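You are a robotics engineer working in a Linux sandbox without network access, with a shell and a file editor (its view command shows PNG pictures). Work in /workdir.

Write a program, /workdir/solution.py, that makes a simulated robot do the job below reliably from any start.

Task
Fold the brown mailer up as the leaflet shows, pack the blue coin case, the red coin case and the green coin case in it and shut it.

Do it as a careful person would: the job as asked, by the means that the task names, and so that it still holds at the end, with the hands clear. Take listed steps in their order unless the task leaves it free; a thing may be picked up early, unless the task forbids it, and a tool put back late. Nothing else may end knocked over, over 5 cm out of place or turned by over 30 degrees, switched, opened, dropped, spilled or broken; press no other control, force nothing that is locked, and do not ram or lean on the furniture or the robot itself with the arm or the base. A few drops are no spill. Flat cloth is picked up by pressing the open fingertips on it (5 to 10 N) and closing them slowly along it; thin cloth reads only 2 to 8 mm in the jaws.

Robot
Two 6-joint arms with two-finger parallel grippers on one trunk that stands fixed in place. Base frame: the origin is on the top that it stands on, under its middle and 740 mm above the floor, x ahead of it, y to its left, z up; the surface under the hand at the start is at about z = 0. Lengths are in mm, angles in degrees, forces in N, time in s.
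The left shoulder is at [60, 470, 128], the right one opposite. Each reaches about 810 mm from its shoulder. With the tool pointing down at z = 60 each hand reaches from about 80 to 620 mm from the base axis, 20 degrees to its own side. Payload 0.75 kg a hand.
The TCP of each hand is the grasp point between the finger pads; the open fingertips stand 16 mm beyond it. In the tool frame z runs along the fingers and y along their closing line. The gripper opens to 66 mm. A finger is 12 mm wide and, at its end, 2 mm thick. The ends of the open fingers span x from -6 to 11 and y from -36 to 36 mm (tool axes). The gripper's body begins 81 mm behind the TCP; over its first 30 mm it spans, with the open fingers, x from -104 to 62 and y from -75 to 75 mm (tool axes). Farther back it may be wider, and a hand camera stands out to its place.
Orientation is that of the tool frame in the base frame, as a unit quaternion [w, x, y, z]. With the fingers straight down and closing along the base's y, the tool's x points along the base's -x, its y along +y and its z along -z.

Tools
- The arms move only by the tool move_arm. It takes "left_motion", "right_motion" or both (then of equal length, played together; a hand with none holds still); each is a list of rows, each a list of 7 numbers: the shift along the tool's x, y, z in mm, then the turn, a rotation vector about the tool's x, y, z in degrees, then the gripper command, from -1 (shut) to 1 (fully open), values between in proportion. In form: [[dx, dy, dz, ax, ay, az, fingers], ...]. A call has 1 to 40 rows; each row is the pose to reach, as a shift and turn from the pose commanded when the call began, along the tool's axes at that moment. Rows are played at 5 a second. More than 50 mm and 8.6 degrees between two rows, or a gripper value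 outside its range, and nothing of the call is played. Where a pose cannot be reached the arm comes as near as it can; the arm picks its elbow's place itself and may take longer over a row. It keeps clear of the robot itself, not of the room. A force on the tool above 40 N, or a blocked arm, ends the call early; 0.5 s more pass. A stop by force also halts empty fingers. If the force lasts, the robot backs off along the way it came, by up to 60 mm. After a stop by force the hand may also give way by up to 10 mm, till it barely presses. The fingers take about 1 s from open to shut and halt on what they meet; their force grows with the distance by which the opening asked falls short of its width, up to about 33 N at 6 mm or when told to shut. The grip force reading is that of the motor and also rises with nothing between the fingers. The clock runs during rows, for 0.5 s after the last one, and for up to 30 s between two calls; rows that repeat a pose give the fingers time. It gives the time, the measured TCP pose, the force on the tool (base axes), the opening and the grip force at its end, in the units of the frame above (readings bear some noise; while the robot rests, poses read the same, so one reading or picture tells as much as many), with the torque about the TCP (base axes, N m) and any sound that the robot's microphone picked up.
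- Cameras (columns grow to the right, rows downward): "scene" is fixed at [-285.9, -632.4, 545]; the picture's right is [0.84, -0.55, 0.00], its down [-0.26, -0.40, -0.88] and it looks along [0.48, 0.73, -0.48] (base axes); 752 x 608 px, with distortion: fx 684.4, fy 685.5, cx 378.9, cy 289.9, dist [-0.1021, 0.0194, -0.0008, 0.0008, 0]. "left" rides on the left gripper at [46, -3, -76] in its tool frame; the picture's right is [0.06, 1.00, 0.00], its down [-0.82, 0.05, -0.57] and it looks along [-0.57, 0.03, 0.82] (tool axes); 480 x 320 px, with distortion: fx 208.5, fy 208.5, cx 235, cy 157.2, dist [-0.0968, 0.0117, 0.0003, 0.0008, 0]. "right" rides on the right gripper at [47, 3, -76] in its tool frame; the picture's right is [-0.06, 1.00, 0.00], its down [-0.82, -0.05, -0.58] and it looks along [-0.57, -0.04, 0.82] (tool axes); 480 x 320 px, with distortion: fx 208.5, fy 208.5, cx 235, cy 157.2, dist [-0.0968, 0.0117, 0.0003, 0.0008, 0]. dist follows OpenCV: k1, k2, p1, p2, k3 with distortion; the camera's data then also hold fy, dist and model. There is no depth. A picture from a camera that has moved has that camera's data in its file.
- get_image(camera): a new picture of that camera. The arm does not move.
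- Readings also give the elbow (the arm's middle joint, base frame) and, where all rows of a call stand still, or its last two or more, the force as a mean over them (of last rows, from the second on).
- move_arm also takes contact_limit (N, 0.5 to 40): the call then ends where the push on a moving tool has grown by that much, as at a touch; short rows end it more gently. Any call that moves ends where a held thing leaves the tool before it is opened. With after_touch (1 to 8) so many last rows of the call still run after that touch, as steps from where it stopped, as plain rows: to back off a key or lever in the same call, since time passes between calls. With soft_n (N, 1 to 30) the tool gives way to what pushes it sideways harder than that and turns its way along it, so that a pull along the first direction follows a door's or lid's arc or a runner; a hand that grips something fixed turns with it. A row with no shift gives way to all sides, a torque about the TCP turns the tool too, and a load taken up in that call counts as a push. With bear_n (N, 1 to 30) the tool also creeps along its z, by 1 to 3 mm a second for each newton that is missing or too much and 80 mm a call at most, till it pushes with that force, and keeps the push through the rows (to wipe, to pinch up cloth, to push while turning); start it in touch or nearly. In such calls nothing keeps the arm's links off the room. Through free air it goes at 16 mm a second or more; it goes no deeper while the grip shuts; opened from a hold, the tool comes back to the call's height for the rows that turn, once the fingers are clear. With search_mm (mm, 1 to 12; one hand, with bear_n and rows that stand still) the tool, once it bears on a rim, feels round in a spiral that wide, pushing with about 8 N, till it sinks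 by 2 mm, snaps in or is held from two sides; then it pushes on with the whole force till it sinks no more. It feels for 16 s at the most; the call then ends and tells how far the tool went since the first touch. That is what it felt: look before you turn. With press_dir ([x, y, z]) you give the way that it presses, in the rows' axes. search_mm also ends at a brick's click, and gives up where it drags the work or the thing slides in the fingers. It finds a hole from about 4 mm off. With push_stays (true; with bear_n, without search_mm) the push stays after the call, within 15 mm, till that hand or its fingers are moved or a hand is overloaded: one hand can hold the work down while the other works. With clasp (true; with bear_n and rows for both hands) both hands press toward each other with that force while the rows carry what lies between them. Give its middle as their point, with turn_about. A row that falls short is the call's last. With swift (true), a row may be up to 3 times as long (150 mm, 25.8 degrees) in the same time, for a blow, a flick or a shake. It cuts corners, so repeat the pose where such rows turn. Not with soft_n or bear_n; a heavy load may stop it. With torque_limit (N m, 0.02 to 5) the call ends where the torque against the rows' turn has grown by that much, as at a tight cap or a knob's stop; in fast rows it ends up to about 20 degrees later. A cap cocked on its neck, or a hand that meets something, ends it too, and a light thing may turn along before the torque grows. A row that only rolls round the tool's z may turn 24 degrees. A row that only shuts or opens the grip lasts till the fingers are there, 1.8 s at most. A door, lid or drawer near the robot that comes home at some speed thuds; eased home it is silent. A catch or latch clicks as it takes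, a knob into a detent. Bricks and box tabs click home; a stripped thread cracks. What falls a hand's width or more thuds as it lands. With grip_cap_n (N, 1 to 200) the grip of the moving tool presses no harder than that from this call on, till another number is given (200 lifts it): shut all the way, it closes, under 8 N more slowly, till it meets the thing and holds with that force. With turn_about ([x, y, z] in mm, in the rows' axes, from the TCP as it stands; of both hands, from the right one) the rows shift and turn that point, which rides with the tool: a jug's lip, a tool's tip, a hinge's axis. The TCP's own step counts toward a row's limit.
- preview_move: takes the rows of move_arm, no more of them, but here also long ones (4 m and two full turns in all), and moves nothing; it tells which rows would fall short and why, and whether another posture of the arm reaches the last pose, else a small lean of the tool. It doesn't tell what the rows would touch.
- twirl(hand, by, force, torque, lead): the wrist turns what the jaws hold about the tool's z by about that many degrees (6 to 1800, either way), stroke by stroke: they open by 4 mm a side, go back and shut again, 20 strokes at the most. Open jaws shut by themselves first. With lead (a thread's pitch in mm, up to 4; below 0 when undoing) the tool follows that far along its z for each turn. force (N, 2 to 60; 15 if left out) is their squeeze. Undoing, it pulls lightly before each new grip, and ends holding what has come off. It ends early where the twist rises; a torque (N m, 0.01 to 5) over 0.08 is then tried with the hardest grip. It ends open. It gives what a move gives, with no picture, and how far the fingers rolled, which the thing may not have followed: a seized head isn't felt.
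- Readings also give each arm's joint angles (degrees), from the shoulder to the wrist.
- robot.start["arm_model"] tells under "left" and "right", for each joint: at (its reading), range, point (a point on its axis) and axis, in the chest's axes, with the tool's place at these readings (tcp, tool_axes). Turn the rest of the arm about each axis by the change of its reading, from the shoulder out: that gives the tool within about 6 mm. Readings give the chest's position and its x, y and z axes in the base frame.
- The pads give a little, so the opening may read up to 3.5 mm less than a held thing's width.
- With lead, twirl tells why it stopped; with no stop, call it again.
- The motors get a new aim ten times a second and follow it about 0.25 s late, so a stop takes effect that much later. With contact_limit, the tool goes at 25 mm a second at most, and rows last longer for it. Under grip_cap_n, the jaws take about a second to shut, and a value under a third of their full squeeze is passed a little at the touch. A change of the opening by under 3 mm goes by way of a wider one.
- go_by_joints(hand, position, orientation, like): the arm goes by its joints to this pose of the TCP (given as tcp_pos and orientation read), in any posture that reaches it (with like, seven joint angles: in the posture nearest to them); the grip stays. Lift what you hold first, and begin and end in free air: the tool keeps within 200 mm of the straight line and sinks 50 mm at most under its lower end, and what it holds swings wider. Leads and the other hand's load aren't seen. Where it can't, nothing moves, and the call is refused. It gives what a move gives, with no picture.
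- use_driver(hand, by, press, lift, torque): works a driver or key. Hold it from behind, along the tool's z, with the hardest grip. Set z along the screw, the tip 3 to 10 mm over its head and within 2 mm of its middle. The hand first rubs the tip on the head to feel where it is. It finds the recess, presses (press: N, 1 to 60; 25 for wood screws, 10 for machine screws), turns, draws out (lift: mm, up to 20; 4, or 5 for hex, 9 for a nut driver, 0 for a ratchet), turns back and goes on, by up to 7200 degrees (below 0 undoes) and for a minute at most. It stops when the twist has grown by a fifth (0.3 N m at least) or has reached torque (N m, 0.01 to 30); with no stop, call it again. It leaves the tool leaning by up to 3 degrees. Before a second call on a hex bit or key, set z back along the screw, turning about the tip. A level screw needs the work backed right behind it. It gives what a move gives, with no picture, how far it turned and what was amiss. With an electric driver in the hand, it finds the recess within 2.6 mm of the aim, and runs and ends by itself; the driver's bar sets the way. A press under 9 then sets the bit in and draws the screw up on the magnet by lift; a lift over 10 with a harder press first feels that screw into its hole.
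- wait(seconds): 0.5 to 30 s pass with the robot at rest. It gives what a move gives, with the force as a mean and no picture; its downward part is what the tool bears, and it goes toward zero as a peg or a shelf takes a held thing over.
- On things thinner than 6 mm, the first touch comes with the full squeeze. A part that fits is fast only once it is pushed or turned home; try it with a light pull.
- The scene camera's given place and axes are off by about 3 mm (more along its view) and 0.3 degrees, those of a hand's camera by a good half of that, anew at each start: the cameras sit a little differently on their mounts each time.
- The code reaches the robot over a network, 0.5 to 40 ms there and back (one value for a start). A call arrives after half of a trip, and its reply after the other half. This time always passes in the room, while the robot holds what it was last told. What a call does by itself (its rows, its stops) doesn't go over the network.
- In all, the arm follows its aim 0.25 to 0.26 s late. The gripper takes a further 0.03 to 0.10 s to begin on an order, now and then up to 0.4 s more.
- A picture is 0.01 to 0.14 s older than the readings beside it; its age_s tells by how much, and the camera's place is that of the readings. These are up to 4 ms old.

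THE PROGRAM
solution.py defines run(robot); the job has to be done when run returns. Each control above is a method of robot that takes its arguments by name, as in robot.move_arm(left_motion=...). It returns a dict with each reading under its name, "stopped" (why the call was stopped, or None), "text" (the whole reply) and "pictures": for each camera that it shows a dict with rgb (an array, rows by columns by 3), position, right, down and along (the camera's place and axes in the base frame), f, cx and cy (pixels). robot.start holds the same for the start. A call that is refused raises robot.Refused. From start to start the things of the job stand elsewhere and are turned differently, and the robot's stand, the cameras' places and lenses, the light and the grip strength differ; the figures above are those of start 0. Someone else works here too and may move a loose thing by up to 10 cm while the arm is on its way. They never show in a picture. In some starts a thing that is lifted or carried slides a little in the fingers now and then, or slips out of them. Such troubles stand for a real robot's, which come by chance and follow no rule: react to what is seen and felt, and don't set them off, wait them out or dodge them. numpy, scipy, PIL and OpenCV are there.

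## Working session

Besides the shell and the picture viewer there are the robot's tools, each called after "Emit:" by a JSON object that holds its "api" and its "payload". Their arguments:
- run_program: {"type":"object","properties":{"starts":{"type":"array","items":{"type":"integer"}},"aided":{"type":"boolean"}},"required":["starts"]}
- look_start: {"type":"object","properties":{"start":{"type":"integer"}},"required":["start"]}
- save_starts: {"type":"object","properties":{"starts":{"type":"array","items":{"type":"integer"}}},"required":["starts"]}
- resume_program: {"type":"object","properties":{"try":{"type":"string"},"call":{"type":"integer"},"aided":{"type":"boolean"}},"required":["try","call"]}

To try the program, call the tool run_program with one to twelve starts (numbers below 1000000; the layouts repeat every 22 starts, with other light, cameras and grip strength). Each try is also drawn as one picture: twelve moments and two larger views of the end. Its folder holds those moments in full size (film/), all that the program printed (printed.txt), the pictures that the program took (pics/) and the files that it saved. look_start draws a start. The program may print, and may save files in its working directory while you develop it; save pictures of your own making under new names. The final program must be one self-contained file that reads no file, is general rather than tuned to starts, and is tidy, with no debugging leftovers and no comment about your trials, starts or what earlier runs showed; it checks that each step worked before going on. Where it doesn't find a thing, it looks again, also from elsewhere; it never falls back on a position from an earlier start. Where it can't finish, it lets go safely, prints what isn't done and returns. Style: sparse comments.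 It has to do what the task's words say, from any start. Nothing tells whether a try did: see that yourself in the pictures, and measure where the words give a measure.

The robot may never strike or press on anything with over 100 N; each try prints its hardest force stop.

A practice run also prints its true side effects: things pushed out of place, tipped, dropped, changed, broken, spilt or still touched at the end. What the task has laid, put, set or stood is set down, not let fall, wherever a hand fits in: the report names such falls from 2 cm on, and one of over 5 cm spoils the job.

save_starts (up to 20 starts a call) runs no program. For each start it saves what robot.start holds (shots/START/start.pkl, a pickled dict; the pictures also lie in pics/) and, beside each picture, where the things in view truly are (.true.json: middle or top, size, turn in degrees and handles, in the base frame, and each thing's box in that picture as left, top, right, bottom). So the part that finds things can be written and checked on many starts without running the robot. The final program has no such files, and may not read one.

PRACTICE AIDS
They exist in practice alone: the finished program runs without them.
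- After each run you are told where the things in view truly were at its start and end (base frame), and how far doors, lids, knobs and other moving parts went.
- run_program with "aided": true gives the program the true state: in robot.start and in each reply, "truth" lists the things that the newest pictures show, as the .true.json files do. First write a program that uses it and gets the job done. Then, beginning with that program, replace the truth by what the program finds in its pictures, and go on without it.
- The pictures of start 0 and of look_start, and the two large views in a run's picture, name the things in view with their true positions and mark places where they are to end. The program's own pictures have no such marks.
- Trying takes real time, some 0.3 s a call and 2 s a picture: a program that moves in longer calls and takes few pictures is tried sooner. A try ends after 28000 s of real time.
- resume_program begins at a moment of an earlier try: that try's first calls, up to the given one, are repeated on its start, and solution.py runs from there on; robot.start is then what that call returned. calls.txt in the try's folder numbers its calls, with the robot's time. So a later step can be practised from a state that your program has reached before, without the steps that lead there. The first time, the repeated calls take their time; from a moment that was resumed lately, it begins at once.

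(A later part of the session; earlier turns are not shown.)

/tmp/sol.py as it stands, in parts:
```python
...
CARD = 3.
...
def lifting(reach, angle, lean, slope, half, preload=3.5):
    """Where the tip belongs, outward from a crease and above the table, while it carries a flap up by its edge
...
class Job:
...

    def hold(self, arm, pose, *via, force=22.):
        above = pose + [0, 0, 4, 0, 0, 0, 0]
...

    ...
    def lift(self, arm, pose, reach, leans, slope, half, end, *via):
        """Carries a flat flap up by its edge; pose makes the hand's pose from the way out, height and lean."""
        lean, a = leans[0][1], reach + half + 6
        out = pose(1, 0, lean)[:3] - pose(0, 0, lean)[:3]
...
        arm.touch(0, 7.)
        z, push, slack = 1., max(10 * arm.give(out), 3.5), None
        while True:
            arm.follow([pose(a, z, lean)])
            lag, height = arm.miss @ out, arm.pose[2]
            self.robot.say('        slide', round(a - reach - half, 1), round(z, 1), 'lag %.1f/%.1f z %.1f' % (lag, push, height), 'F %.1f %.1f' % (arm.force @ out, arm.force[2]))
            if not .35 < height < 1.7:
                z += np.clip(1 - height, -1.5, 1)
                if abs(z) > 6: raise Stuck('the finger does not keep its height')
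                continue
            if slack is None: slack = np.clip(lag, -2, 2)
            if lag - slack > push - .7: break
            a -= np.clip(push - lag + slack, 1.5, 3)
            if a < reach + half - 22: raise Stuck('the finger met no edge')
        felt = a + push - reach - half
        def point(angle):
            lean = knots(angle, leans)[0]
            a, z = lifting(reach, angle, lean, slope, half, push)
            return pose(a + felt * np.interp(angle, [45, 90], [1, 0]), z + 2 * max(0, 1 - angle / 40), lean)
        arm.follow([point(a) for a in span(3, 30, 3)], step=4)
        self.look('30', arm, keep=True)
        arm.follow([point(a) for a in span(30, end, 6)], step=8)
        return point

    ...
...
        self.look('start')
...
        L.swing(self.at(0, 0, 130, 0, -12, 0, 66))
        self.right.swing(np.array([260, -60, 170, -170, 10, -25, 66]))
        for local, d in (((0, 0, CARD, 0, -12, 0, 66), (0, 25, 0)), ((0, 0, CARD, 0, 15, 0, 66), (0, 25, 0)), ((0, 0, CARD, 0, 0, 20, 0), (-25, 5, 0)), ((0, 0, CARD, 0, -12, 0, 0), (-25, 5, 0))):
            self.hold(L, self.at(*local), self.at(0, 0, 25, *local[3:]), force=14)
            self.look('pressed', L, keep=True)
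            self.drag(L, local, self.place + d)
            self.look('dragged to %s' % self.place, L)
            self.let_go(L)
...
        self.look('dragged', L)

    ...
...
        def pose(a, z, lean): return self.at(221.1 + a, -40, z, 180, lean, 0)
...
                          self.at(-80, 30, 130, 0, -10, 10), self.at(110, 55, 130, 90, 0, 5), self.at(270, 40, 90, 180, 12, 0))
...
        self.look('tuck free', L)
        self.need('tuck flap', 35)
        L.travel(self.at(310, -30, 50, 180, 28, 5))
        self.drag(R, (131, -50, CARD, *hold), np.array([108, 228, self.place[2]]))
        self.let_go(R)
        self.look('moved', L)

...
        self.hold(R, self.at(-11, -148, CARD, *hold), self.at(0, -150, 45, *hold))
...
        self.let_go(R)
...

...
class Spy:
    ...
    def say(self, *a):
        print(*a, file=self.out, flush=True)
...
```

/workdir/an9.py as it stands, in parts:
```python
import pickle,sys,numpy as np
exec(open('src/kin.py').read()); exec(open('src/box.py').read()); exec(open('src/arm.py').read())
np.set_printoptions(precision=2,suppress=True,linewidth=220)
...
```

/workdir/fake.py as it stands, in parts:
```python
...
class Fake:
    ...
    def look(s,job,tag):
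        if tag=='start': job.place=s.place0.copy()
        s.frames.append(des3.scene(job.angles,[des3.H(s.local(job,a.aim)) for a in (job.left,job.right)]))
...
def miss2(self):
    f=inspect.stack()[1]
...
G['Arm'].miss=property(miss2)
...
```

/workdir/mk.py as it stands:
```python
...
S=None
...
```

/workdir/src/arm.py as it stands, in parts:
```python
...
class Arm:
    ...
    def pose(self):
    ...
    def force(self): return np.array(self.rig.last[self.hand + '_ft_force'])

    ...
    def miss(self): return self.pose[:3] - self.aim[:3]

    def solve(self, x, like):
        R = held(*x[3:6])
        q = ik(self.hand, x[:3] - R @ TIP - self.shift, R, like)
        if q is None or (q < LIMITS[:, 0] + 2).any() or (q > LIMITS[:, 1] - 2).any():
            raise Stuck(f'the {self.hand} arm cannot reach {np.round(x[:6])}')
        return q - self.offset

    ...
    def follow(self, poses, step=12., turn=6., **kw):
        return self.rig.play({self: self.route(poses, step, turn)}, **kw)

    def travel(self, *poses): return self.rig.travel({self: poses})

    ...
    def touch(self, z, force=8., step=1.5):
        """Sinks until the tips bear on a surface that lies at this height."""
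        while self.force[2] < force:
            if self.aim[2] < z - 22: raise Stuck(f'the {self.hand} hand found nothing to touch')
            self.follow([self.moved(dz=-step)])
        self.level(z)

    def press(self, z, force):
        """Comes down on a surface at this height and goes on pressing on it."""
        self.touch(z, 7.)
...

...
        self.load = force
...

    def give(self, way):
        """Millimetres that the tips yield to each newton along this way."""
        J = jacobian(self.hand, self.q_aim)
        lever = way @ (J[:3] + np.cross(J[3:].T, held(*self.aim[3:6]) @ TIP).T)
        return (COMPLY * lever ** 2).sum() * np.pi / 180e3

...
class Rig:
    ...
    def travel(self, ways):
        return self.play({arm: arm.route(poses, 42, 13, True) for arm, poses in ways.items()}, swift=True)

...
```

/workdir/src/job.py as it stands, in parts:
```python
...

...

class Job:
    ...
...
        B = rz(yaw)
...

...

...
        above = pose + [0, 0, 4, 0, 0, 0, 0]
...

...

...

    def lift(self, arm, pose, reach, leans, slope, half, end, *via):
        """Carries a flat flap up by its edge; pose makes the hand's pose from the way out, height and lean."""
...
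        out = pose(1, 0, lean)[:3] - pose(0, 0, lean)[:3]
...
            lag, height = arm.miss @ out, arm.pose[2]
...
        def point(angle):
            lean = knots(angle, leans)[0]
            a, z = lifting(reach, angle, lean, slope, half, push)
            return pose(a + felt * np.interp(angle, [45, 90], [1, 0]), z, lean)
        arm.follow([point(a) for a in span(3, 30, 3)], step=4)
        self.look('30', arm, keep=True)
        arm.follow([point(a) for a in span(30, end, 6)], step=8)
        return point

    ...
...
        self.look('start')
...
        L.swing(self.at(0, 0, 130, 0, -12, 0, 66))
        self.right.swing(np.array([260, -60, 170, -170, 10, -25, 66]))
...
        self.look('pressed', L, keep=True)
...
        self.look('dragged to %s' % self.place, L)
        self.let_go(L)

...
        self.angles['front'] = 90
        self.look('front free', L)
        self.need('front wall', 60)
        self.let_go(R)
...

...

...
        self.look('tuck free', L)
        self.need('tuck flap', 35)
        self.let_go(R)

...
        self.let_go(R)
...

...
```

```bash
cd /workdir && python3 - <<'EOF'
s=open('src/arm.py').read()
a=s.index("    def press("); b=s.index("    def give(")
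s=s[:a]+'''    def press(self, z, force):
        """Comes down on a surface at this height and goes on pressing on it."""
        self.touch(z, 7.)
        self.bear(z, force)

    def bear(self, z, force):
        lean, self.load = self.lean, force
        x = np.r_[self.aim[:2], z, self.aim[3:]]
        self.q_aim = self.solve(x, self.q_aim)
        self.follow([x])

'''+s[b:]
s=s.replace("        lean, self.load = self.lean, force\n","        self.load = force\n")
open('src/arm.py','w').write(s)
s=open('src/job.py').read()
a=s.index("        arm.touch(0, 7.)"); b=s.index("        arm.follow([point(a) for a in span(3, 30, 3)]")
s=s[:a]+'''        arm.press(0, 4.)
        push, edge = np.clip(16 * arm.give(out), 5, 11), reach + half
        for a in edge - push - np.array([0, 2.5, 5]):
            arm.follow([pose(a, 0, lean)], step=3)
            lag, height = arm.miss @ out, arm.pose[2]
            self.robot.say('        slide', round(a - edge, 1), 'lag %.1f/%.1f z %.1f' % (lag, push, height), 'F %.1f %.1f' % (arm.force @ out, arm.force[2]))
            if lag > .7 * push and a + lag < edge + 1.5: break
        arm.load = 0.
        felt = a + push - edge
        def point(angle):
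            lean = knots(angle, leans)[0]
            a, z = lifting(reach, angle, lean, slope, half, push)
            return pose(a + felt * np.interp(angle, [45, 90], [1, 0]), z, lean)
'''+s[b:]
s=s.replace("reach + half + 6","reach + half + 5").replace("force=22.","force=18.")
a=s.index("        for local, d in (((0, 0, CARD"); b=s.index("    def front_wall(")
s=s[:a]+'''        local = (0, 0, CARD, 0, -12, 0, 66)
        self.hold(L, self.at(*local), force=12)
        self.look('pressed', L, keep=True)
        self.drag(L, local, self.place + [-25, 70, 0])
        self.look('dragged to %s' % self.place, L)
        self.let_go(L)

'''+s[b:]
s=s.replace("""        point = self.lift(L, pose, 56.5, [(0, 12), (45, 28), (150, 31)], 10, 5.5, 148)""","""        self.look('holding', R)
        point = self.lift(L, pose, 56.5, [(0, 12), (45, 28), (150, 31)], 10, 5.5, 148)""")
s=s.replace("""        self.hold(R, self.at(40, -30, CARD, -170, 13, -31)""","""        L.travel(self.at(-120, -10, 70, 0, -10, 0, 0))
        self.hold(R, self.at(40, -30, CARD, -170, 13, -31)""")
s=s.replace("""        self.need('front wall', 60)
        self.let_go(R)
""","""        self.need('front wall', 60)
        self.let_go(R)
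        R.travel(self.at(50, -55, 40, -170, 13, -31), self.at(130, -110, 70, -100, -5, -35))
        self.shift_by_front(np.array([68, 200, 18.]))

    def shift_by_front(self, goal):
        L = self.left
        grip = lambda z, gap: (-55.5, 35, z, 90, 0, 0, gap)
        L.travel(self.at(-75, 10, 85, 45, -10, 0, 30), self.at(*grip(72, 34)))
        L.follow([self.at(*grip(30, 34))], step=14)
        L.follow([self.at(*grip(30, 0))] * 2)
        self.look('pinched', L, keep=True)
        self.drag(L, grip(30, 0), goal)
        L.follow([self.at(*grip(30, 25))])
        L.travel(self.at(*grip(85, 25)))
        self.look('shifted to %s' % self.place, L)
""")
s=s.replace("""        R.travel(self.at(50, -55, 40, -170, 13, -31))
        self.hold(R, self.at(131, -50, CARD, *hold), self.at(131, -65, 40, *hold))""","""        self.hold(R, self.at(131, -40, CARD, *hold), self.at(131, -55, 40, *hold))""")
s=s.replace("self.at(221.1 + a, -40, z, 180, lean, 0)","self.at(221.1 + a, -30, z, 180, lean, 0)")
s=s.replace("self.at(-80, 30, 130, 0, -10, 10), self.at(110, 55, 130, 90, 0, 5), self.at(270, 40, 90, 180, 12, 0)","self.at(110, 50, 120, 100, 0, 0), self.at(270, 45, 90, 180, 12, 0)")
s=s.replace("""        L.travel(self.at(310, -30, 50, 180, 28, 5))
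        self.drag(R, (131, -50, CARD, *hold), np.array([108, 228, self.place[2]]))
        self.let_go(R)
        self.look('moved', L)""","""        self.let_go(R)""")
s=s.replace("hold = (-175, 14, -39)","hold = (-180, 5, -39)").replace("self.at(-11, -148, CARD, *hold)","self.at(-14, -148, CARD, *hold)")
open('src/job.py','w').write(s)
s=open('fake.py').read()
s=s.replace("return f.frame.f_locals['out']*(0 if f.frame.f_locals['slack'] is None else 16) if f.function=='lift' else miss(self)","return f.frame.f_locals['out']*f.frame.f_locals['push'] if f.function=='lift' else miss(self)")
open('fake.py','w').write(s)
EOF
python3 fake.py && ./mk.py
```

```text
  t=49 shift_by_front<front_wall swift n=4 L:front/f-1=10@0
  t=54 lift<tuck_up swift n=16 hands/big=11@1 hands/rail=12@7
== lay_out 0 0.0
== front_wall 9 11.3
== tuck_up 34 50.1
== back_wall 50 72.00000000000003
== end 65 102.00000000000004

21:48:38
```

```bash
cd /workdir && ls && wc -l src/*.py solution.py && cat src/job.py
```

```text
__pycache__
an1.py
an2.py
an3.py
an4.py
an5.py
an6.py
an7.py
an8.py
an9.py
d1.py
d2.py
d3.py
des1.py
des2.py
des3.py
dump.py
fake.py
fitsag.py
fitsag2.py
fitsag3.py
fitsag4.py
geo.py
geo1.py
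last
last.sh
mk.py
mk.sh
mont.py
pics
runs
shots
solution.py
src
start0
v
  199 src/arm.py
  167 src/arm_old.py
   45 src/box.py
   33 src/cam.py
   73 src/dev.py
   42 src/e1.py
   32 src/e2.py
   19 src/e3.py
   29 src/e4.py
   36 src/e5.py
   15 src/e6.py
  151 src/job.py
   70 src/kin.py
   13 src/paths.py
  587 solution.py
 1511 total

def knots(x, table):
    table = np.array(table, float)
    return [np.interp(x, table[:, 0], column) for column in table[:, 1:].T]

def span(a, b, step): return np.linspace(a, b, int(np.ceil(abs(b - a) / step)) + 1)

class Job:
    def __init__(self, robot):
        self.robot, self.rig = robot, Rig(robot)
        self.left, self.right = self.rig.left, self.rig.right
        self.place = np.zeros(3)
        self.angles = {}

    def at(self, u, v, z, cam, lu=0, lv=0, gap=0, side=1, place=None):
        """A pose given in the box's frame; on side -1 it is mirrored to the box's right."""
        x, y, yaw = self.place if place is None else place
        B = rz(yaw)
        return np.r_[B @ [u, side * v, z] + [x, y, 0], side * cam + yaw, B[:2, :2] @ [lu, side * lv], gap]

    def on(self, name, point, angles):
        """Where a point of a panel, given on the flat blank, is at these angles."""
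        R, t = fold({**self.angles, **angles})[name]
        return R @ point + t

    def back_off(self, arm, by):
        x = arm.moved()
        x[:3] -= held(*x[3:6])[:, 2] * by
        return x

    def hold(self, arm, pose, *via, force=18.):
        above = pose + [0, 0, 4, 0, 0, 0, 0]
        arm.travel(*via, above)
        arm.press(CARD, force)

    def let_go(self, arm):
        arm.follow([arm.unload()], step=6)

    def drag(self, arm, local, goal):
        start = self.place.copy()
        arm.follow([self.at(*local, place=start + (goal - start) * t) + [0, 0, arm.aim[2] - local[2], 0, 0, 0, 0]
                    for t in np.linspace(0, 1, 9)[1:]], step=10, turn=4)
        self.place = np.array(goal, float)

    def lift(self, arm, pose, reach, leans, slope, half, end, *via):
        """Carries a flat flap up by its edge; pose makes the hand's pose from the way out, height and lean."""
        lean, a = leans[0][1], reach + half + 5
        out = pose(1, 0, lean)[:3] - pose(0, 0, lean)[:3]
        arm.travel(*via, pose(a, 40, lean), pose(a, 4, lean))
        arm.press(0, 4.)
        push, edge = np.clip(16 * arm.give(out), 5, 11), reach + half
        for a in edge - push - np.array([0, 2.5, 5]):
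            arm.follow([pose(a, 0, lean)], step=3)
            lag, height = arm.miss @ out, arm.pose[2]
            self.robot.say('        slide', round(a - edge, 1), 'lag %.1f/%.1f z %.1f' % (lag, push, height), 'F %.1f %.1f' % (arm.force @ out, arm.force[2]))
            if lag > .7 * push and a + lag < edge + 1.5: break
        arm.load = 0.
        felt = a + push - edge
        def point(angle):
            lean = knots(angle, leans)[0]
            a, z = lifting(reach, angle, lean, slope, half, push)
            return pose(a + felt * np.interp(angle, [45, 90], [1, 0]), z, lean)
        arm.follow([point(a) for a in span(3, 30, 3)], step=4)
        self.look('30', arm, keep=True)
        arm.follow([point(a) for a in span(30, end, 6)], step=8)
        return point

    def rest(self, seconds): self.rig.last = self.robot.wait(seconds=seconds)

    def lay_out(self):
        L = self.left
        self.look('start')
        local = (0, 0, CARD, 0, -12, 0, 66)
        L.swing(self.at(0, 0, 130, 0, -12, 0, 66))
        self.right.swing(np.array([260, -60, 170, -170, 10, -25, 66]))
        local = (0, 0, CARD, 0, -12, 0, 66)
        self.hold(L, self.at(*local), force=12)
        self.look('pressed', L, keep=True)
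        self.drag(L, local, self.place + [-25, 70, 0])
        self.look('dragged to %s' % self.place, L)
        self.let_go(L)

    def front_wall(self):
        L, R = self.left, self.right
        L.travel(self.at(-120, -10, 70, 0, -10, 0, 0))
        self.hold(R, self.at(40, -30, CARD, -170, 13, -31), self.at(90, -120, 130, -170, 13, -31), self.at(45, -45, 40, -170, 13, -31))
        def pose(a, z, lean): return self.at(-55.5 - a, -22, z, 0, -lean, np.interp(a, [-35, 40], [18, 0]))
        self.look('holding', R)
        point = self.lift(L, pose, 56.5, [(0, 12), (45, 28), (150, 31)], 10, 5.5, 148)
        self.rest(6)
        self.look('front held', L)
        L.follow([point(a) for a in span(148, 100, 8)] + [pose(14, 46, 30)], step=10)
        L.travel(pose(30, 70, 20))
        self.angles['front'] = 90
        self.look('front free', L)
        self.need('front wall', 60)
        self.let_go(R)
        R.travel(self.at(50, -55, 40, -170, 13, -31), self.at(130, -110, 70, -100, -5, -35))
        self.shift_by_front(np.array([68, 200, 18.]))

    def shift_by_front(self, goal):
        L = self.left
        grip = lambda z, gap: (-55.5, 35, z, 90, 0, 0, gap)
        L.travel(self.at(-75, 10, 85, 45, -10, 0, 30), self.at(*grip(72, 34)))
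        L.follow([self.at(*grip(30, 34))], step=14)
        L.follow([self.at(*grip(30, 0))] * 2)
        self.look('pinched', L, keep=True)
        self.drag(L, grip(30, 0), goal)
        L.follow([self.at(*grip(30, 25))])
        L.travel(self.at(*grip(85, 25)))
        self.look('shifted to %s' % self.place, L)

    def tuck_up(self):
        L, R = self.left, self.right
        hold = (-94, -11, -36)
        self.hold(R, self.at(131, -40, CARD, *hold), self.at(131, -55, 40, *hold))
        def pose(a, z, lean): return self.at(221.1 + a, -30, z, 180, lean, 0)
        point = self.lift(L, pose, 50, [(0, 12), (45, 28), (105, 32)], 10, 5.5, 105,
                          self.at(110, 50, 120, 100, 0, 0), self.at(270, 45, 90, 180, 12, 0))
        self.rest(3)
        self.look('tuck held', L)
        L.follow([point(a) for a in span(105, 80, 8)] + [pose(45, 28, 30)], step=10)
        self.angles['tuck'] = 60
        self.look('tuck free', L)
        self.need('tuck flap', 35)
        self.let_go(R)

    def back_wall(self):
        L, R = self.left, self.right
        hold = (-180, 5, -39)
        R.travel(self.at(120, -90, 50, -94, -11, -36))
        self.hold(R, self.at(-14, -148, CARD, *hold), self.at(0, -150, 45, *hold))
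        def point(back, tuck):
            p = self.on('tuck', [256, -45, -np.interp(back, [0, 60], [5.5, 2.5])], {'back': back, 'tuck': tuck})
            return self.at(*p, 180, np.interp(back, [0, 150], [28, -18]), 8)
        L.follow([point(0, 50), point(0, 75), point(0, 95)], step=6)
        L.follow([point(a, 95) for a in span(0, 45, 5)], step=10)
        self.look('lid 45', L)
        L.follow([point(a, 95) for a in span(45, 100, 5)], step=14)
        self.look('lid 100', L)
        L.follow([point(a, 95) for a in span(100, 145, 5)], step=14)
        self.rest(6)
        self.look('lid held', L)
        L.follow([point(a, np.interp(a, [90, 110], [55, 95])) for a in span(145, 88, 5)], step=16)
        L.travel(L.moved(dz=30))
        self.angles['back'] = 88
        self.look('lid free', L)
        self.let_go(R)
        R.travel(self.at(10, -190, 60, *hold))

    STEPS = ('lay_out', 'front_wall', 'tuck_up', 'back_wall')
```

```bash
cd /workdir && cat src/arm.py src/dev.py mk.py last.sh
```

```text
HANDS = ('left', 'right')
FRICTION = np.array([.18, .45, .52, .16, .19, .2])
COMPLY = np.array([.25, .14, .16, .23, .23, .5])
SAG = np.array([[0, 0, 0, 0], [-.98, -.87, -.15, -.26], [0, -.3, -.14, .4], [0, 0, -.92, -.16], [0, 0, -.39, -.19], [0, 0, 0, .85]])
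TIP = np.array([2.5, 0, 16])

class Stuck(Exception):
    pass

def levers(hand, q):
    pts, axes, p, R = chain(hand, q)
    links = np.array([pts[2] - pts[1], pts[3] - pts[2], p - pts[3], R[:, 0] * 100])
    return axes @ np.cross(links, [0, 0, -1]).T / 300

def jaw(gap): return float(np.clip(gap / 33 - 1, -1, 1))

class Arm:
    """A pose is x, y, z of the point between the fingertips, the three angles of held(), and the opening.
    The soft joints are led ahead of their aim by their sag, their friction and the load that they are to bear."""

    def __init__(self, rig, hand):
        self.rig, self.hand = rig, hand
        self.shift, self.offset = np.zeros(3), np.zeros(6)
        self.lean, self.bias, self.load = np.zeros(6), np.zeros(6), 0.
        self.aim = np.r_[np.zeros(6), 66.]
        self.resync()

    def resync(self):
        self.cmd, self.q_aim, self.load = self.tcp, self.q, 0.
        self.aim = np.r_[self.pose, self.aim[6]]

    @property
    def tcp(self):
        r = self.rig.last
        return np.array(r[self.hand + '_tcp_pos']), q2R(r[self.hand + '_orientation'])

    @property
    def q(self):
        q = joints(self.rig.last, self.hand)
        fine = ik(self.hand, *self.tcp, q)
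        return q if fine is None or np.abs(fine - q).max() > 1.5 else fine

    @property
    def pose(self):
        p, R = fk(self.hand, self.q + self.offset)
        w = -R[:, 2]
        lean = w[:2] / max(np.hypot(*w[:2]), 1e-9) * np.degrees(np.arccos(np.clip(w[2], -1, 1)))
        x = vec2R([-lean[1], lean[0], 0]).T @ R[:, 0]
        mid = 100 * SIDE[self.hand]
        cam = (np.degrees(np.arctan2(x[1], x[0])) - mid + 180) % 360 - 180 + mid
        return np.r_[p + R @ TIP + self.shift, cam, lean]

    @property
    def gap(self): return self.rig.last[self.hand + '_finger_gap']

    @property
    def force(self): return np.array(self.rig.last[self.hand + '_ft_force'])

    @property
    def miss(self): return self.pose[:3] - self.aim[:3]

    def solve(self, x, like):
        R = held(*x[3:6])
        q = ik(self.hand, x[:3] - R @ TIP - self.shift, R, like)
        if q is None or (q < LIMITS[:, 0] + 2).any() or (q > LIMITS[:, 1] - 2).any():
            raise Stuck(f'the {self.hand} arm cannot reach {np.round(x[:6])}')
        return q - self.offset

    def led(self, q):
        push = COMPLY * jacobian(self.hand, q)[2] * -self.load / 1000
        lever = levers(self.hand, q)
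        friction = FRICTION + [0, .56 * abs(lever[1] @ [1, .7, .3, 0]), 0, 0, 0, 0]
        return fk(self.hand, q + (SAG * lever).sum(1) + friction * self.lean + self.bias + push)

    def swing(self, x):
        """Goes by the joints, which also ties later rows to a known commanded pose."""
        q = self.solve(x, self.q_aim)
        self.lean, self.bias, self.load = np.clip((q - self.q_aim) / .15, -1, 1), np.zeros(6), 0.
        p, R = self.led(q)
        self.rig.last = self.rig.robot.go_by_joints(hand=self.hand, position=p.tolist(), orientation=R2q(R), like=np.insert(q, 2, 0).tolist())
        self.cmd, self.q_aim, self.aim = (p, R), q, np.r_[x[:6], self.aim[6]]

    def route(self, poses, step=12., turn=6., ease=False):
        """Rows of even pace from the present aim through these poses."""
        way = np.array([self.aim, *poses], float)
        d = np.diff(way, axis=0)
        spin = [np.linalg.norm(rvec(held(*a[3:6]).T @ held(*(a[3:6] + e[3:6] / 8)))) * 8 for a, e in zip(way, d)]
        cost = np.max([np.linalg.norm(d[:, :3], axis=1) / step, np.array(spin) / turn, np.abs(d[:, 6]) / 16], 0)
        s = np.r_[0, np.cumsum(cost + 1e-6)]
        pace = np.ones(max(1, int(np.ceil(s[-1] - 1e-3))))
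        if ease: pace = np.r_[.4, pace, .35]
        return list(np.array([np.interp(np.cumsum(pace) / pace.sum() * s[-1], s, c) for c in way.T]).T)

    def commands(self, rows):
        qs = [self.q_aim]
        for x in rows:
            qs.append(self.solve(x, qs[-1]))
        out = []
        for q, x in zip(qs[1:], rows):
            self.lean = np.clip(self.lean + (q - self.q_aim) / .15, -1, 1)
            self.bias = self.bias * np.exp(-np.abs(q - self.q_aim).max() / 25)
            self.q_aim, self.aim = q, np.array(x, float)
            out.append((*self.led(q), jaw(x[6])))
        return out

    def follow(self, poses, step=12., turn=6., **kw):
        return self.rig.play({self: self.route(poses, step, turn)}, **kw)

    def travel(self, *poses): return self.rig.travel({self: poses})

    def moved(self, dx=0., dy=0., dz=0., gap=None):
        x = self.aim + [dx, dy, dz, 0, 0, 0, 0]
        if gap is not None: x[6] = gap
        return x

    def settle(self, within=1., tries=3):
        for _ in range(tries):
            if np.linalg.norm(self.miss) < within: break
            err = self.q_aim - self.q
            for j in np.flatnonzero(np.abs(err) > .05):
                if np.sign(err[j]) * self.lean[j] > .6:
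                    self.bias[j] += err[j] * .9
                else:
                    self.lean[j] = np.sign(err[j]) * .65
            self.rig.play({self: [self.aim]})

    def level(self, z):
        """The tips are known to be at this height now."""
        dz = z - self.pose[2]
        self.shift[2] += dz
        self.aim[2] += dz

    def touch(self, z, force=8., step=1.5):
        """Sinks until the tips bear on a surface that lies at this height."""
        while self.force[2] < force:
            if self.aim[2] < z - 22: raise Stuck(f'the {self.hand} hand found nothing to touch')
            self.follow([self.moved(dz=-step)])
        self.level(z)

    def press(self, z, force):
        """Comes down on a surface at this height and goes on pressing on it."""
        self.touch(z, 7.)
        self.bear(z, force)

    def bear(self, z, force):
        self.load = force
        x = np.r_[self.aim[:2], z, self.aim[3:]]
        self.q_aim = self.solve(x, self.q_aim)
        self.follow([x])

    def give(self, way):
        """Millimetres that the tips yield to each newton along this way."""
        J = jacobian(self.hand, self.q_aim)
        lever = way @ (J[:3] + np.cross(J[3:].T, held(*self.aim[3:6]) @ TIP).T)
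        return (COMPLY * lever ** 2).sum() * np.pi / 180e3

    def unload(self, dz=8.):
        self.load = 0.
        x = self.moved()
        x[2] = max(x[2], self.pose[2]) + dz
        return x

class Rig:
    def __init__(self, robot):
        self.robot, self.last = robot, robot.start
        self.left, self.right = Arm(self, 'left'), Arm(self, 'right')

    def travel(self, ways):
        return self.play({arm: arm.route(poses, 42, 13, True) for arm, poses in ways.items()}, swift=True)

    def play(self, rows, **kw):
        longest = (140, 25) if kw.get('swift') else (48, 8.4)
        cmds = {arm: self.even(arm.cmd, arm.commands(r), *longest) for arm, r in rows.items()}
        n = max(map(len, cmds.values()))
        heard = ''
        for i in range(0, n, 40):
            args = {}
            for arm, c in cmds.items():
                part = (c + [c[-1]] * (n - len(c)))[i:i + 40]
                p0, R0 = arm.cmd
                args[arm.hand + '_motion'] = [[*map(float, R0.T @ (p - p0)), *map(float, rvec(R0.T @ R)), g] for p, R, g in part]
                arm.cmd = part[-1][:2]
            self.last = self.robot.move_arm(**args, **kw)
            heard += self.last['text']
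            if self.last['stopped'] or 'out of reach' in self.last['text']:
                for arm in cmds: arm.resync()
                raise Stuck(str(self.last['stopped'] or 'out of reach'))
        return heard

    @staticmethod
    def even(a, cmds, step, turn):
        out = []
        for b in cmds:
            d, w = b[0] - a[0], rvec(a[1].T @ b[1])
            n = max(1, int(np.ceil(max(np.linalg.norm(d) / step, np.linalg.norm(w) / turn))))
            out += [(a[0] + d * k / n, a[1] @ vec2R(w * k / n), b[2]) for k in range(1, n + 1)]
            a = b
        return out

import pickle, base64, traceback
np.set_printoptions(precision=1, suppress=True, linewidth=200)
def nm(k): return k.replace('right ', 'R').replace('left ', 'L').replace(' wall', '').replace('wall ', '').replace(' flap', '').replace('lid wing', 'wing')
class Spy:
    def __init__(self, robot):
        self._r = robot; self.start = robot.start; self.Refused = robot.Refused
        self.log = [('start', {}, robot.start)]; self.n = 0; self.t = robot.start.get('t')
        self.out = open('notes.txt', 'w'); self.marks = []
    def __getattr__(self, name):
        f = getattr(self._r, name)
        def g(**kw):
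            r = f(**kw); self.n += 1; self.t = r.get('t') or self.t
            self.log.append((name, kw, r))
            for l in r['text'].split('\n'):
                if not l.startswith(('left_', 'right_', 't:', 'chest', 'taken')) and 'joints allow' not in l and l.strip() and not l.startswith('truth'): self.say('   #', self.n, l[:200])
            return r
        return g
    def say(self, *a):
        print(*a, file=self.out, flush=True)
    def save(self):
        pickle.dump(self.log, open('log.pkl', 'wb')); pickle.dump(self.marks, open('marks.pkl', 'wb'))
    def state(self, cams=('scene',), tag=''):
        seen = {}
        for c in cams:
            r = self.get_image(camera=c)
            for t in r.get('truth') or []: seen[t['name'].replace('brown mailer ', '')] = t
        m = seen.get('brown mailer', {})
        self.say(f'[{self.n}] {tag} t={self.t}', m.get('centre'), m.get('yaw'), m.get('tilt'), ' '.join(f"{nm(k)}={t['now']}" for k, t in sorted(seen.items()) if 'now' in t and abs(t['now']) > .7))
        return seen
def dev_look(self, tag, *arms, keep=False):
    spy = self.robot
    if type(spy._r).__name__ == 'Fake': return spy._r.look(self, tag)
    seen = spy.state([a.hand for a in arms] + ['scene'], tag)
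    spy.marks.append((spy.n, tag, self.place.copy(), dict(self.angles)))
    B = rz(self.place[2])
    for a in (self.left, self.right):
        if a.aim[2] < 170 or a in arms: spy.say('      ', a.hand[0], 'tip', B.T @ (a.pose[:3] - [*self.place[:2], 0]), 'miss', B.T @ a.miss, 'F', B.T @ a.force, 'gap', a.gap, 'shift', a.shift)
    m = seen.get('brown mailer')
    if m and not keep:
        from_ = self.place.copy(); self.place = np.array([*m['centre'][:2], (m['yaw'] + 90 + 180) % 360 - 180], float)
        if np.abs(self.place - from_).max() < 1.1: self.place = from_
    self.seen = seen
Job.look = dev_look
def dev_need(self, name, least):
    if hasattr(self, 'seen') and name in self.seen and self.seen[name]['now'] < least: raise Stuck(name + ' did not fold')
Job.need = dev_need
def snap(job):
    d = {k: v for k, v in job.__dict__.items() if k not in ('robot', 'rig', 'left', 'right')}
    d['arms'] = {a.hand: {k: v for k, v in a.__dict__.items() if k != 'rig'} for a in (job.left, job.right)}
    d['last'] = {k: v for k, v in job.rig.last.items() if k != 'pictures'}
    return pickle.dumps(d)
def run(robot):
    spy = Spy(robot); job = Job(spy); steps = list(Job.STEPS)
    job.left.shift[:] = [0, 0, -2]; job.right.shift[:] = [2, 0, -4]
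    job.left.resync(); job.right.resync()
    if SNAP:
        d = pickle.loads(base64.b64decode(SNAP[2])); spy.n = SNAP[1]; steps = steps[steps.index(SNAP[0]):]
        for h, a in d.pop('arms').items(): getattr(job, h).__dict__.update(a)
        job.rig.last = d.pop('last'); job.__dict__.update(d)
    try:
        for s in steps:
            open(f'snap_{s}.pkl', 'wb').write(pickle.dumps((s, spy.n, base64.b64encode(snap(job)).decode())))
            spy.say('==', s, spy.n, spy.t)
            if s == UNTIL: break
            getattr(job, s)()
        else: open('snap_end.pkl', 'wb').write(pickle.dumps(('end', spy.n, base64.b64encode(snap(job)).decode()))); spy.say('== end', spy.n, spy.t)
    except Exception:
        spy.say(traceback.format_exc()); print('ERROR')
        try: job.look('error', job.left, job.right)
        except Exception: pass
    spy.save()
    return job
#!/usr/bin/env python3
"""mk.py [snap=RUN/STEP[:AS]] [until=STEP] [out=FILE]"""
import sys,pickle,py_compile,time
a=dict(x.split('=') for x in sys.argv[1:])
parts=a.get('parts','kin,cam,box,paths,arm,job,dev').split(',')
src=''.join(open(f'/workdir/src/{p}.py').read() for p in parts)
S=None
if 'snap' in a:
    run,step=a['snap'].split('/'); step,_,name=step.partition(':')
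    import glob; d=glob.glob(f'/workdir/runs/{run}*')[0]
    S=pickle.load(open(f'{d}/snap_{step}.pkl','rb')); S=(name or S[0],S[1],S[2]); print('resume',d.split('/')[-1],'call',S[1])
src+=f'\nSNAP = {S!r}\nUNTIL = {a.get("until")!r}\n'
out=a.get('out','/workdir/solution.py'); open(out,'w').write(src); py_compile.compile(out,doraise=True); print(time.strftime('%T'))
#!/bin/bash
cd /workdir; R=$(ls -dt runs/*/ | head -1); ln -sfn /workdir/$R last; date +%T; echo $R; cut -c1-260 last/notes.txt | tail -${1:-80}
```

Emit:
{"api": "run_program", "payload": {"starts": [7], "aided": true}}

```text
start 7: the program ran to its end; ended at 39 s after 42 calls; force stops 0; side effects: sale mailer is still touched; picture: runs/018_start7/film.png
truly, at the start (base frame, mm): brown mailer middle [127.0, 150.0, 2.0], turned -85.0 degrees; blue coin case middle [214.0, -195.0, 12.0], turned 118.0 degrees; brown mailer inside top [131.0, 151.0, 3.0], turned -85.0 degrees; red coin case middle [137.0, -232.0, 12.0], turned 110.0 degrees; green coin case middle [60.0, -268.0, 12.0], turned 121.0 degrees; brown mailer right lid wing middle [305.0, 63.0, 2.0], turned to -0.0 degrees (shut 90.0, open 0.0); brown mailer right back ear middle [221.0, 44.0, 2.0], turned to -0.0 degrees (shut 90.0, open 0.0); brown tray middle [460.0, -230.0, 15.0], turned -90.0 degrees; brown mailer right wall top middle [142.0, -4.0, 2.0], turned to -0.0 degrees (shut 90.0, open 0.0); brown mailer right outer wall middle [139.0, 28.0, 2.0], turned to 0.0 degrees (shut 90.0, open 0.0); brown mailer right inner wall middle [145.0, -35.0, 2.0], turned to -0.0 degrees (shut 90.0, open 0.0); brown mailer lid middle [294.0, 166.0, 2.0], turned to 0.4 degrees (shut 90.0, open 0.0); brown mailer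 back wall middle [212.0, 158.0, 2.0], turned to 0.2 degrees (shut 90.0, open 0.0); red cloth middle [432.0, 130.0, 10.0], its own corners [[385.0, 322.0, 1.0], [374.0, -63.0, 1.0], [503.0, -63.0, 1.0], [478.0, 325.0, 2.0]], 41% lying open; brown mailer tuck flap middle [373.0, 173.0, 3.0], turned to 0.1 degrees (shut 90.0, open 0.0); grey goods tray middle [137.0, -232.0, 6.0], turned 115.0 degrees
truly, at the end (base frame, mm): brown mailer middle [120.0, 204.0, 2.0], turned -94.0 degrees; brown mailer inside top [124.0, 204.0, 3.0], turned -94.0 degrees; red coin case middle [137.0, -232.0, 12.0], turned 110.0 degrees; green coin case middle [60.0, -268.0, 12.0], turned 121.0 degrees; brown mailer back wall middle [204.0, 198.0, 2.0], turned to 0.2 degrees (shut 90.0, open 0.0); brown mailer right back ear middle [195.0, 84.0, 2.0], turned to 0.0 degrees (shut 90.0, open 0.0); brown mailer front wall middle [36.0, 209.0, 2.0], turned to -0.0 degrees (shut 90.0, open 0.0); brown mailer right outer wall middle [112.0, 82.0, 2.0], turned to 0.2 degrees (shut 90.0, open 0.0); brown mailer right wall top middle [110.0, 49.0, 2.0], turned to -0.0 degrees (shut 90.0, open 0.0); brown mailer right front ear middle [29.0, 95.0, 2.0], turned to 0.0 degrees (shut 90.0, open 0.0); brown mailer lid middle [287.0, 193.0, 2.0], turned to 0.4 degrees (shut 90.0, open 0.0); brown mailer right lid wing middle [281.0, 90.0, 2.0], turned to -0.0 degrees (shut 90.0, open 0.0); brown mailer right inner wall middle [108.0, 18.0, 2.0], turned to -0.0 degrees (shut 90.0, open 0.0); brown mailer left front ear middle [44.0, 323.0, 2.0], turned to 0.0 degrees (shut 90.0, open 0.0); brown mailer left back ear middle [210.0, 313.0, 2.0], turned to 0.0 degrees (shut 90.0, open 0.0); brown mailer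 left outer wall middle [127.0, 326.0, 2.0], turned to 0.5 degrees (shut 90.0, open 0.0)
truly, parts that move: brown mailer right lid wing turns from 90 (shut) to 0 (open) degrees: -0 at the start, -0 to -0 on the way, -0 at the end; brown mailer right back ear turns from 90 (shut) to 0 (open) degrees: -0 at the start, -0 to -0 on the way, 0 at the end; brown mailer right wall top turns from 90 (shut) to 0 (open) degrees: -0 at the start, -0 to -0 on the way, -0 at the end; brown mailer right outer wall turns from 90 (shut) to 0 (open) degrees: 0 at the start, 0 to 0.3 on the way, 0.2 at the end; brown mailer right inner wall turns from 90 (shut) to 0 (open) degrees: -0 at the start, -0 to -0 on the way, -0 at the end; brown mailer lid turns from 90 (shut) to 0 (open) degrees: 0.4 at the start, 0.4 to 0.4 on the way, 0.4 at the end; brown mailer back wall turns from 90 (shut) to 0 (open) degrees: 0.2 at the start, 0.2 to 0.3 on the way, 0.2 at the end; brown mailer tuck flap turns from 90 (shut) to 0 (open) degrees: 0.1 at the start, 0.1 to 0.1 on the way, 0.1 at the end
ERROR
```

```bash
cd /workdir && ./last.sh; cat src/box.py src/paths.py; ls last last/pics
```

```text
21:52:34
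runs/018_start7/
== lay_out 0 0.0
[1] start t=0.0 [127.0, 150.0, 2.0] -85.0 0 
[11] pressed t=9.0 [128.0, 150.0, 2.0] -85.0 0 
       l tip [-0.8 -0.6  2.9] miss [-0.8 -0.6 -0.1] F [-1.2 -2.6 13.4] gap 66.2 shift [ 0.   0.  -2.9]
[14] dragged to [102. 220.   5.] t=11.1 [112.0, 201.0, 2.0] -91.0 0 
       l tip [ 1.7 -0.9  3.1] miss [ 1.7 -0.9  0.1] F [ 0.4 -9.2  3.1] gap 66.3 shift [ 0.   0.  -2.9]
== front_wall 15 12.1
[23] holding t=19.6 [112.0, 203.0, 2.0] -91.0 0 
       l tip [-120.1  -10.8   69.2] miss [-0.1 -0.8 -0.8] F [ 1.4  4.8 -0.4] gap 0.0 shift [ 0.   0.  -2.9]
       r tip [ 38.1 -28.7   2.8] miss [-1.9  1.3 -0.2] F [-0.8 -0.6 12.9] gap 0.0 shift [ 2.   0.  -7.4]
        slide -9.0 lag 8.0/9.0 z -0.2 F 14.2 0.4
[31] 30 t=26.7 [120.0, 204.0, 2.0] -94.0 0 
       l tip [-102.7  -22.9   29.2] miss [-1.3 -0.9  1.8] F [ 0.6  0.  -4.1] gap 0.0 shift [ 0.   0.  -3.5]
       r tip [ 43.4 -32.1   2.6] miss [ 3.4 -0.1 -0.4] F [ 1.7 -2.1 15.5] gap 0.0 shift [ 2.   0.  -7.4]
[35] front held t=36.2 [120.0, 204.0, 2.0] -94.0 0 
       l tip [-19.3 -20.5  26.2] miss [ 1.4  1.5 -1.8] F [-1.7 -0.1  3. ] gap 0.0 shift [ 0.   0.  -3.5]
       r tip [ 43.2 -32.    2.6] miss [ 3.2  0.  -0.4] F [ 1.2 -1.6 15.4] gap 0.0 shift [ 2.   0.  -7.4]
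[39] front free t=39.3 [120.0, 204.0, 2.0] -94.0 0 
       l tip [-83.6 -22.5  69.6] miss [ 1.9 -0.5 -0.4] F [-0.3 -0.  -4.8] gap 0.0 shift [ 0.   0.  -3.5]
       r tip [ 36.9 -31.2   2.6] miss [ 3.2  0.2 -0.4] F [ 2.  -1.7 16.2] gap 0.0 shift [ 2.   0.  -7.4]
Traceback (most recent call last):
  File "solution.py", line 577, in run
    getattr(job, s)()
    ~~~~~~~~~~~~~~~^^
  File "solution.py", line 456, in front_wall
    self.need('front wall', 60)
    ~~~~~~~~~^^^^^^^^^^^^^^^^^^
  File "solution.py", line 557, in dev_need
    if hasattr(self, 'seen') and name in self.seen and self.seen[name]['now'] < least: raise Stuck(name + ' did not fold')
                                                                                       ^^^^^^^^^^^^^^^^^^^^^^^^^^^^^^^^^^^
<run_path>.Stuck: front wall did not fold

[42] error t=39.3 [120.0, 204.0, 2.0] -94.0 0 
       l tip [-83.6 -22.5  69.6] miss [ 1.9 -0.5 -0.4] F [-0.3 -0.  -4.8] gap 0.0 shift [ 0.   0.  -3.5]
       r tip [ 36.9 -31.2   2.6] miss [ 3.2  0.2 -0.4] F [ 2.  -1.7 16.2] gap 0.0 shift [ 2.   0.  -7.4]

def both(half): return half + [(u, -v) for u, v in half[::-1]]

def blank():
    """Each panel's parent, a point on its crease, the way out from it, and its outline, all on the flat blank.
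    u runs toward the lid and v to the left of that."""
    notch = [(-112, 10), (-105, 7), (-102, 0.01)]
    panels = {
        'base': (None, None, None, both([(-55.5, 93.4), (55.5, 93.4)])),
        'front': ('base', (-55.5, 0), (-1, 0), both([(-55.5, 89.8), (-112, 89.8)] + notch)),
        'back': ('base', (55.5, 0), (1, 0), both([(55.5, 89.8), (113.4, 89.8)])),
        'lid': ('back', (113.4, 0), (1, 0), both([(113.4, 82), (221.1, 82)])),
        'tuck': ('lid', (221.1, 0), (1, 0), both([(221.1, 76.5), (255, 76.5), (266, 71.5), (271, 60)]))}
    for s in (1, -1):
        def add(name, parent, v, outline):
            panels[name, s] = (parent, (0, s * v), (0, s), [(a, s * b) for a, b in outline])
        ear = [(58.5, 89.8), (58.5, 137), (62, 140.5), (94, 140.5), (109, 116), (111, 89.8)]
        add('back ear', 'back', 89.8, ear)
        add('front ear', 'front', 89.8, [(-a, b) for a, b in ear])
        add('outer', 'base', 93.4, [(-56.5, 93.4), (-56.5, 151.2), (56.5, 151.2), (56.5, 93.4)])
        add('top', ('outer', s), 151.2, [(-53, 151.2), (-53, 158.2), (53, 158.2), (53, 151.2)])
        add('inner', ('top', s), 158.2, [(-52.5, 158.2), (-50.5, 208), (-38, 208), (-36, 213), (-20, 213), (-18, 208),
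                                         (18, 208), (20, 213), (36, 213), (38, 208), (50.5, 208), (52.5, 158.2)])
        add('wing', 'lid', 82, [(117, 82), (117.5, 90), (120, 96), (129.5, 108), (146, 120), (162.5, 131.2), (197.6, 131.2), (216, 82)])
    return panels

PANELS = blank()
CARD = 3.

def fold(angles):
    """For each panel, the turn and shift that take it from the flat blank to its place at these angles."""
    out = {}
    for name, (parent, at, way, _) in PANELS.items():
        if parent is None:
            out[name] = np.eye(3), np.zeros(3)
            continue
        A, t = out[parent]
        h = np.array([*at, CARD / 2])
        R = rot([way[1], -way[0], 0], angles.get(name, 0))
        out[name] = A @ R, t + A @ (h - R @ h)
    return out

def held(cam, lu=0, lv=0):
    """A hand that points down with its camera toward this bearing, then leans its wrist toward +u and +v."""
    return vec2R([-lv, lu, 0]) @ rz(cam) @ np.diag([1., -1, -1])

def cs(deg): return np.array([np.cos(np.radians(deg)), np.sin(np.radians(deg))])

def lifting(reach, angle, lean, slope, half, preload=3.5):
    """Where the tip belongs, outward from a crease and above the table, while it carries a flap up by its edge
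    and then slides on to the flap's outer face. The finger's face overhangs by slope and lies half before the tip."""
    along, out = cs(angle), cs(angle - 90)
    face = max(lean - slope, -slope) if angle + lean - slope < 90 else 90 - angle
    up, inward = cs(90 - face), cs(180 - face)
    overlap = np.interp(angle, [0, 35, 85], [1, 2, 13])
    gap = half - np.interp(angle, [0, 50, 90], [preload, preload, 0])
    if angle > 90: gap = np.interp(angle, [90, 130], [half, min(half, 2.5)])
    return [0, CARD / 2] + reach * along + CARD / 2 * out - overlap * up - gap * inward
last:
calls.txt
film
film.png
log.pkl
marks.pkl
notes.txt
pics
printed.txt
snap_front_wall.pkl
snap_lay_out.pkl
solution.py

last/pics:
000_left.json
000_left.png
000_right.json
000_right.png
000_scene.json
000_scene.png
001_scene.json
001_scene.png
011_left.json
011_left.png
012_scene.json
012_scene.png
014_left.json
014_left.png
015_scene.json
015_scene.png
024_right.json
024_right.png
025_scene.json
025_scene.png
033_left.json
033_left.png
034_scene.json
034_scene.png
038_left.json
038_left.png
039_scene.json
039_scene.png
042_left.json
042_left.png
043_scene.json
043_scene.png
044_left.json
044_left.png
045_right.json
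045_right.png
046_scene.json
046_scene.png
```

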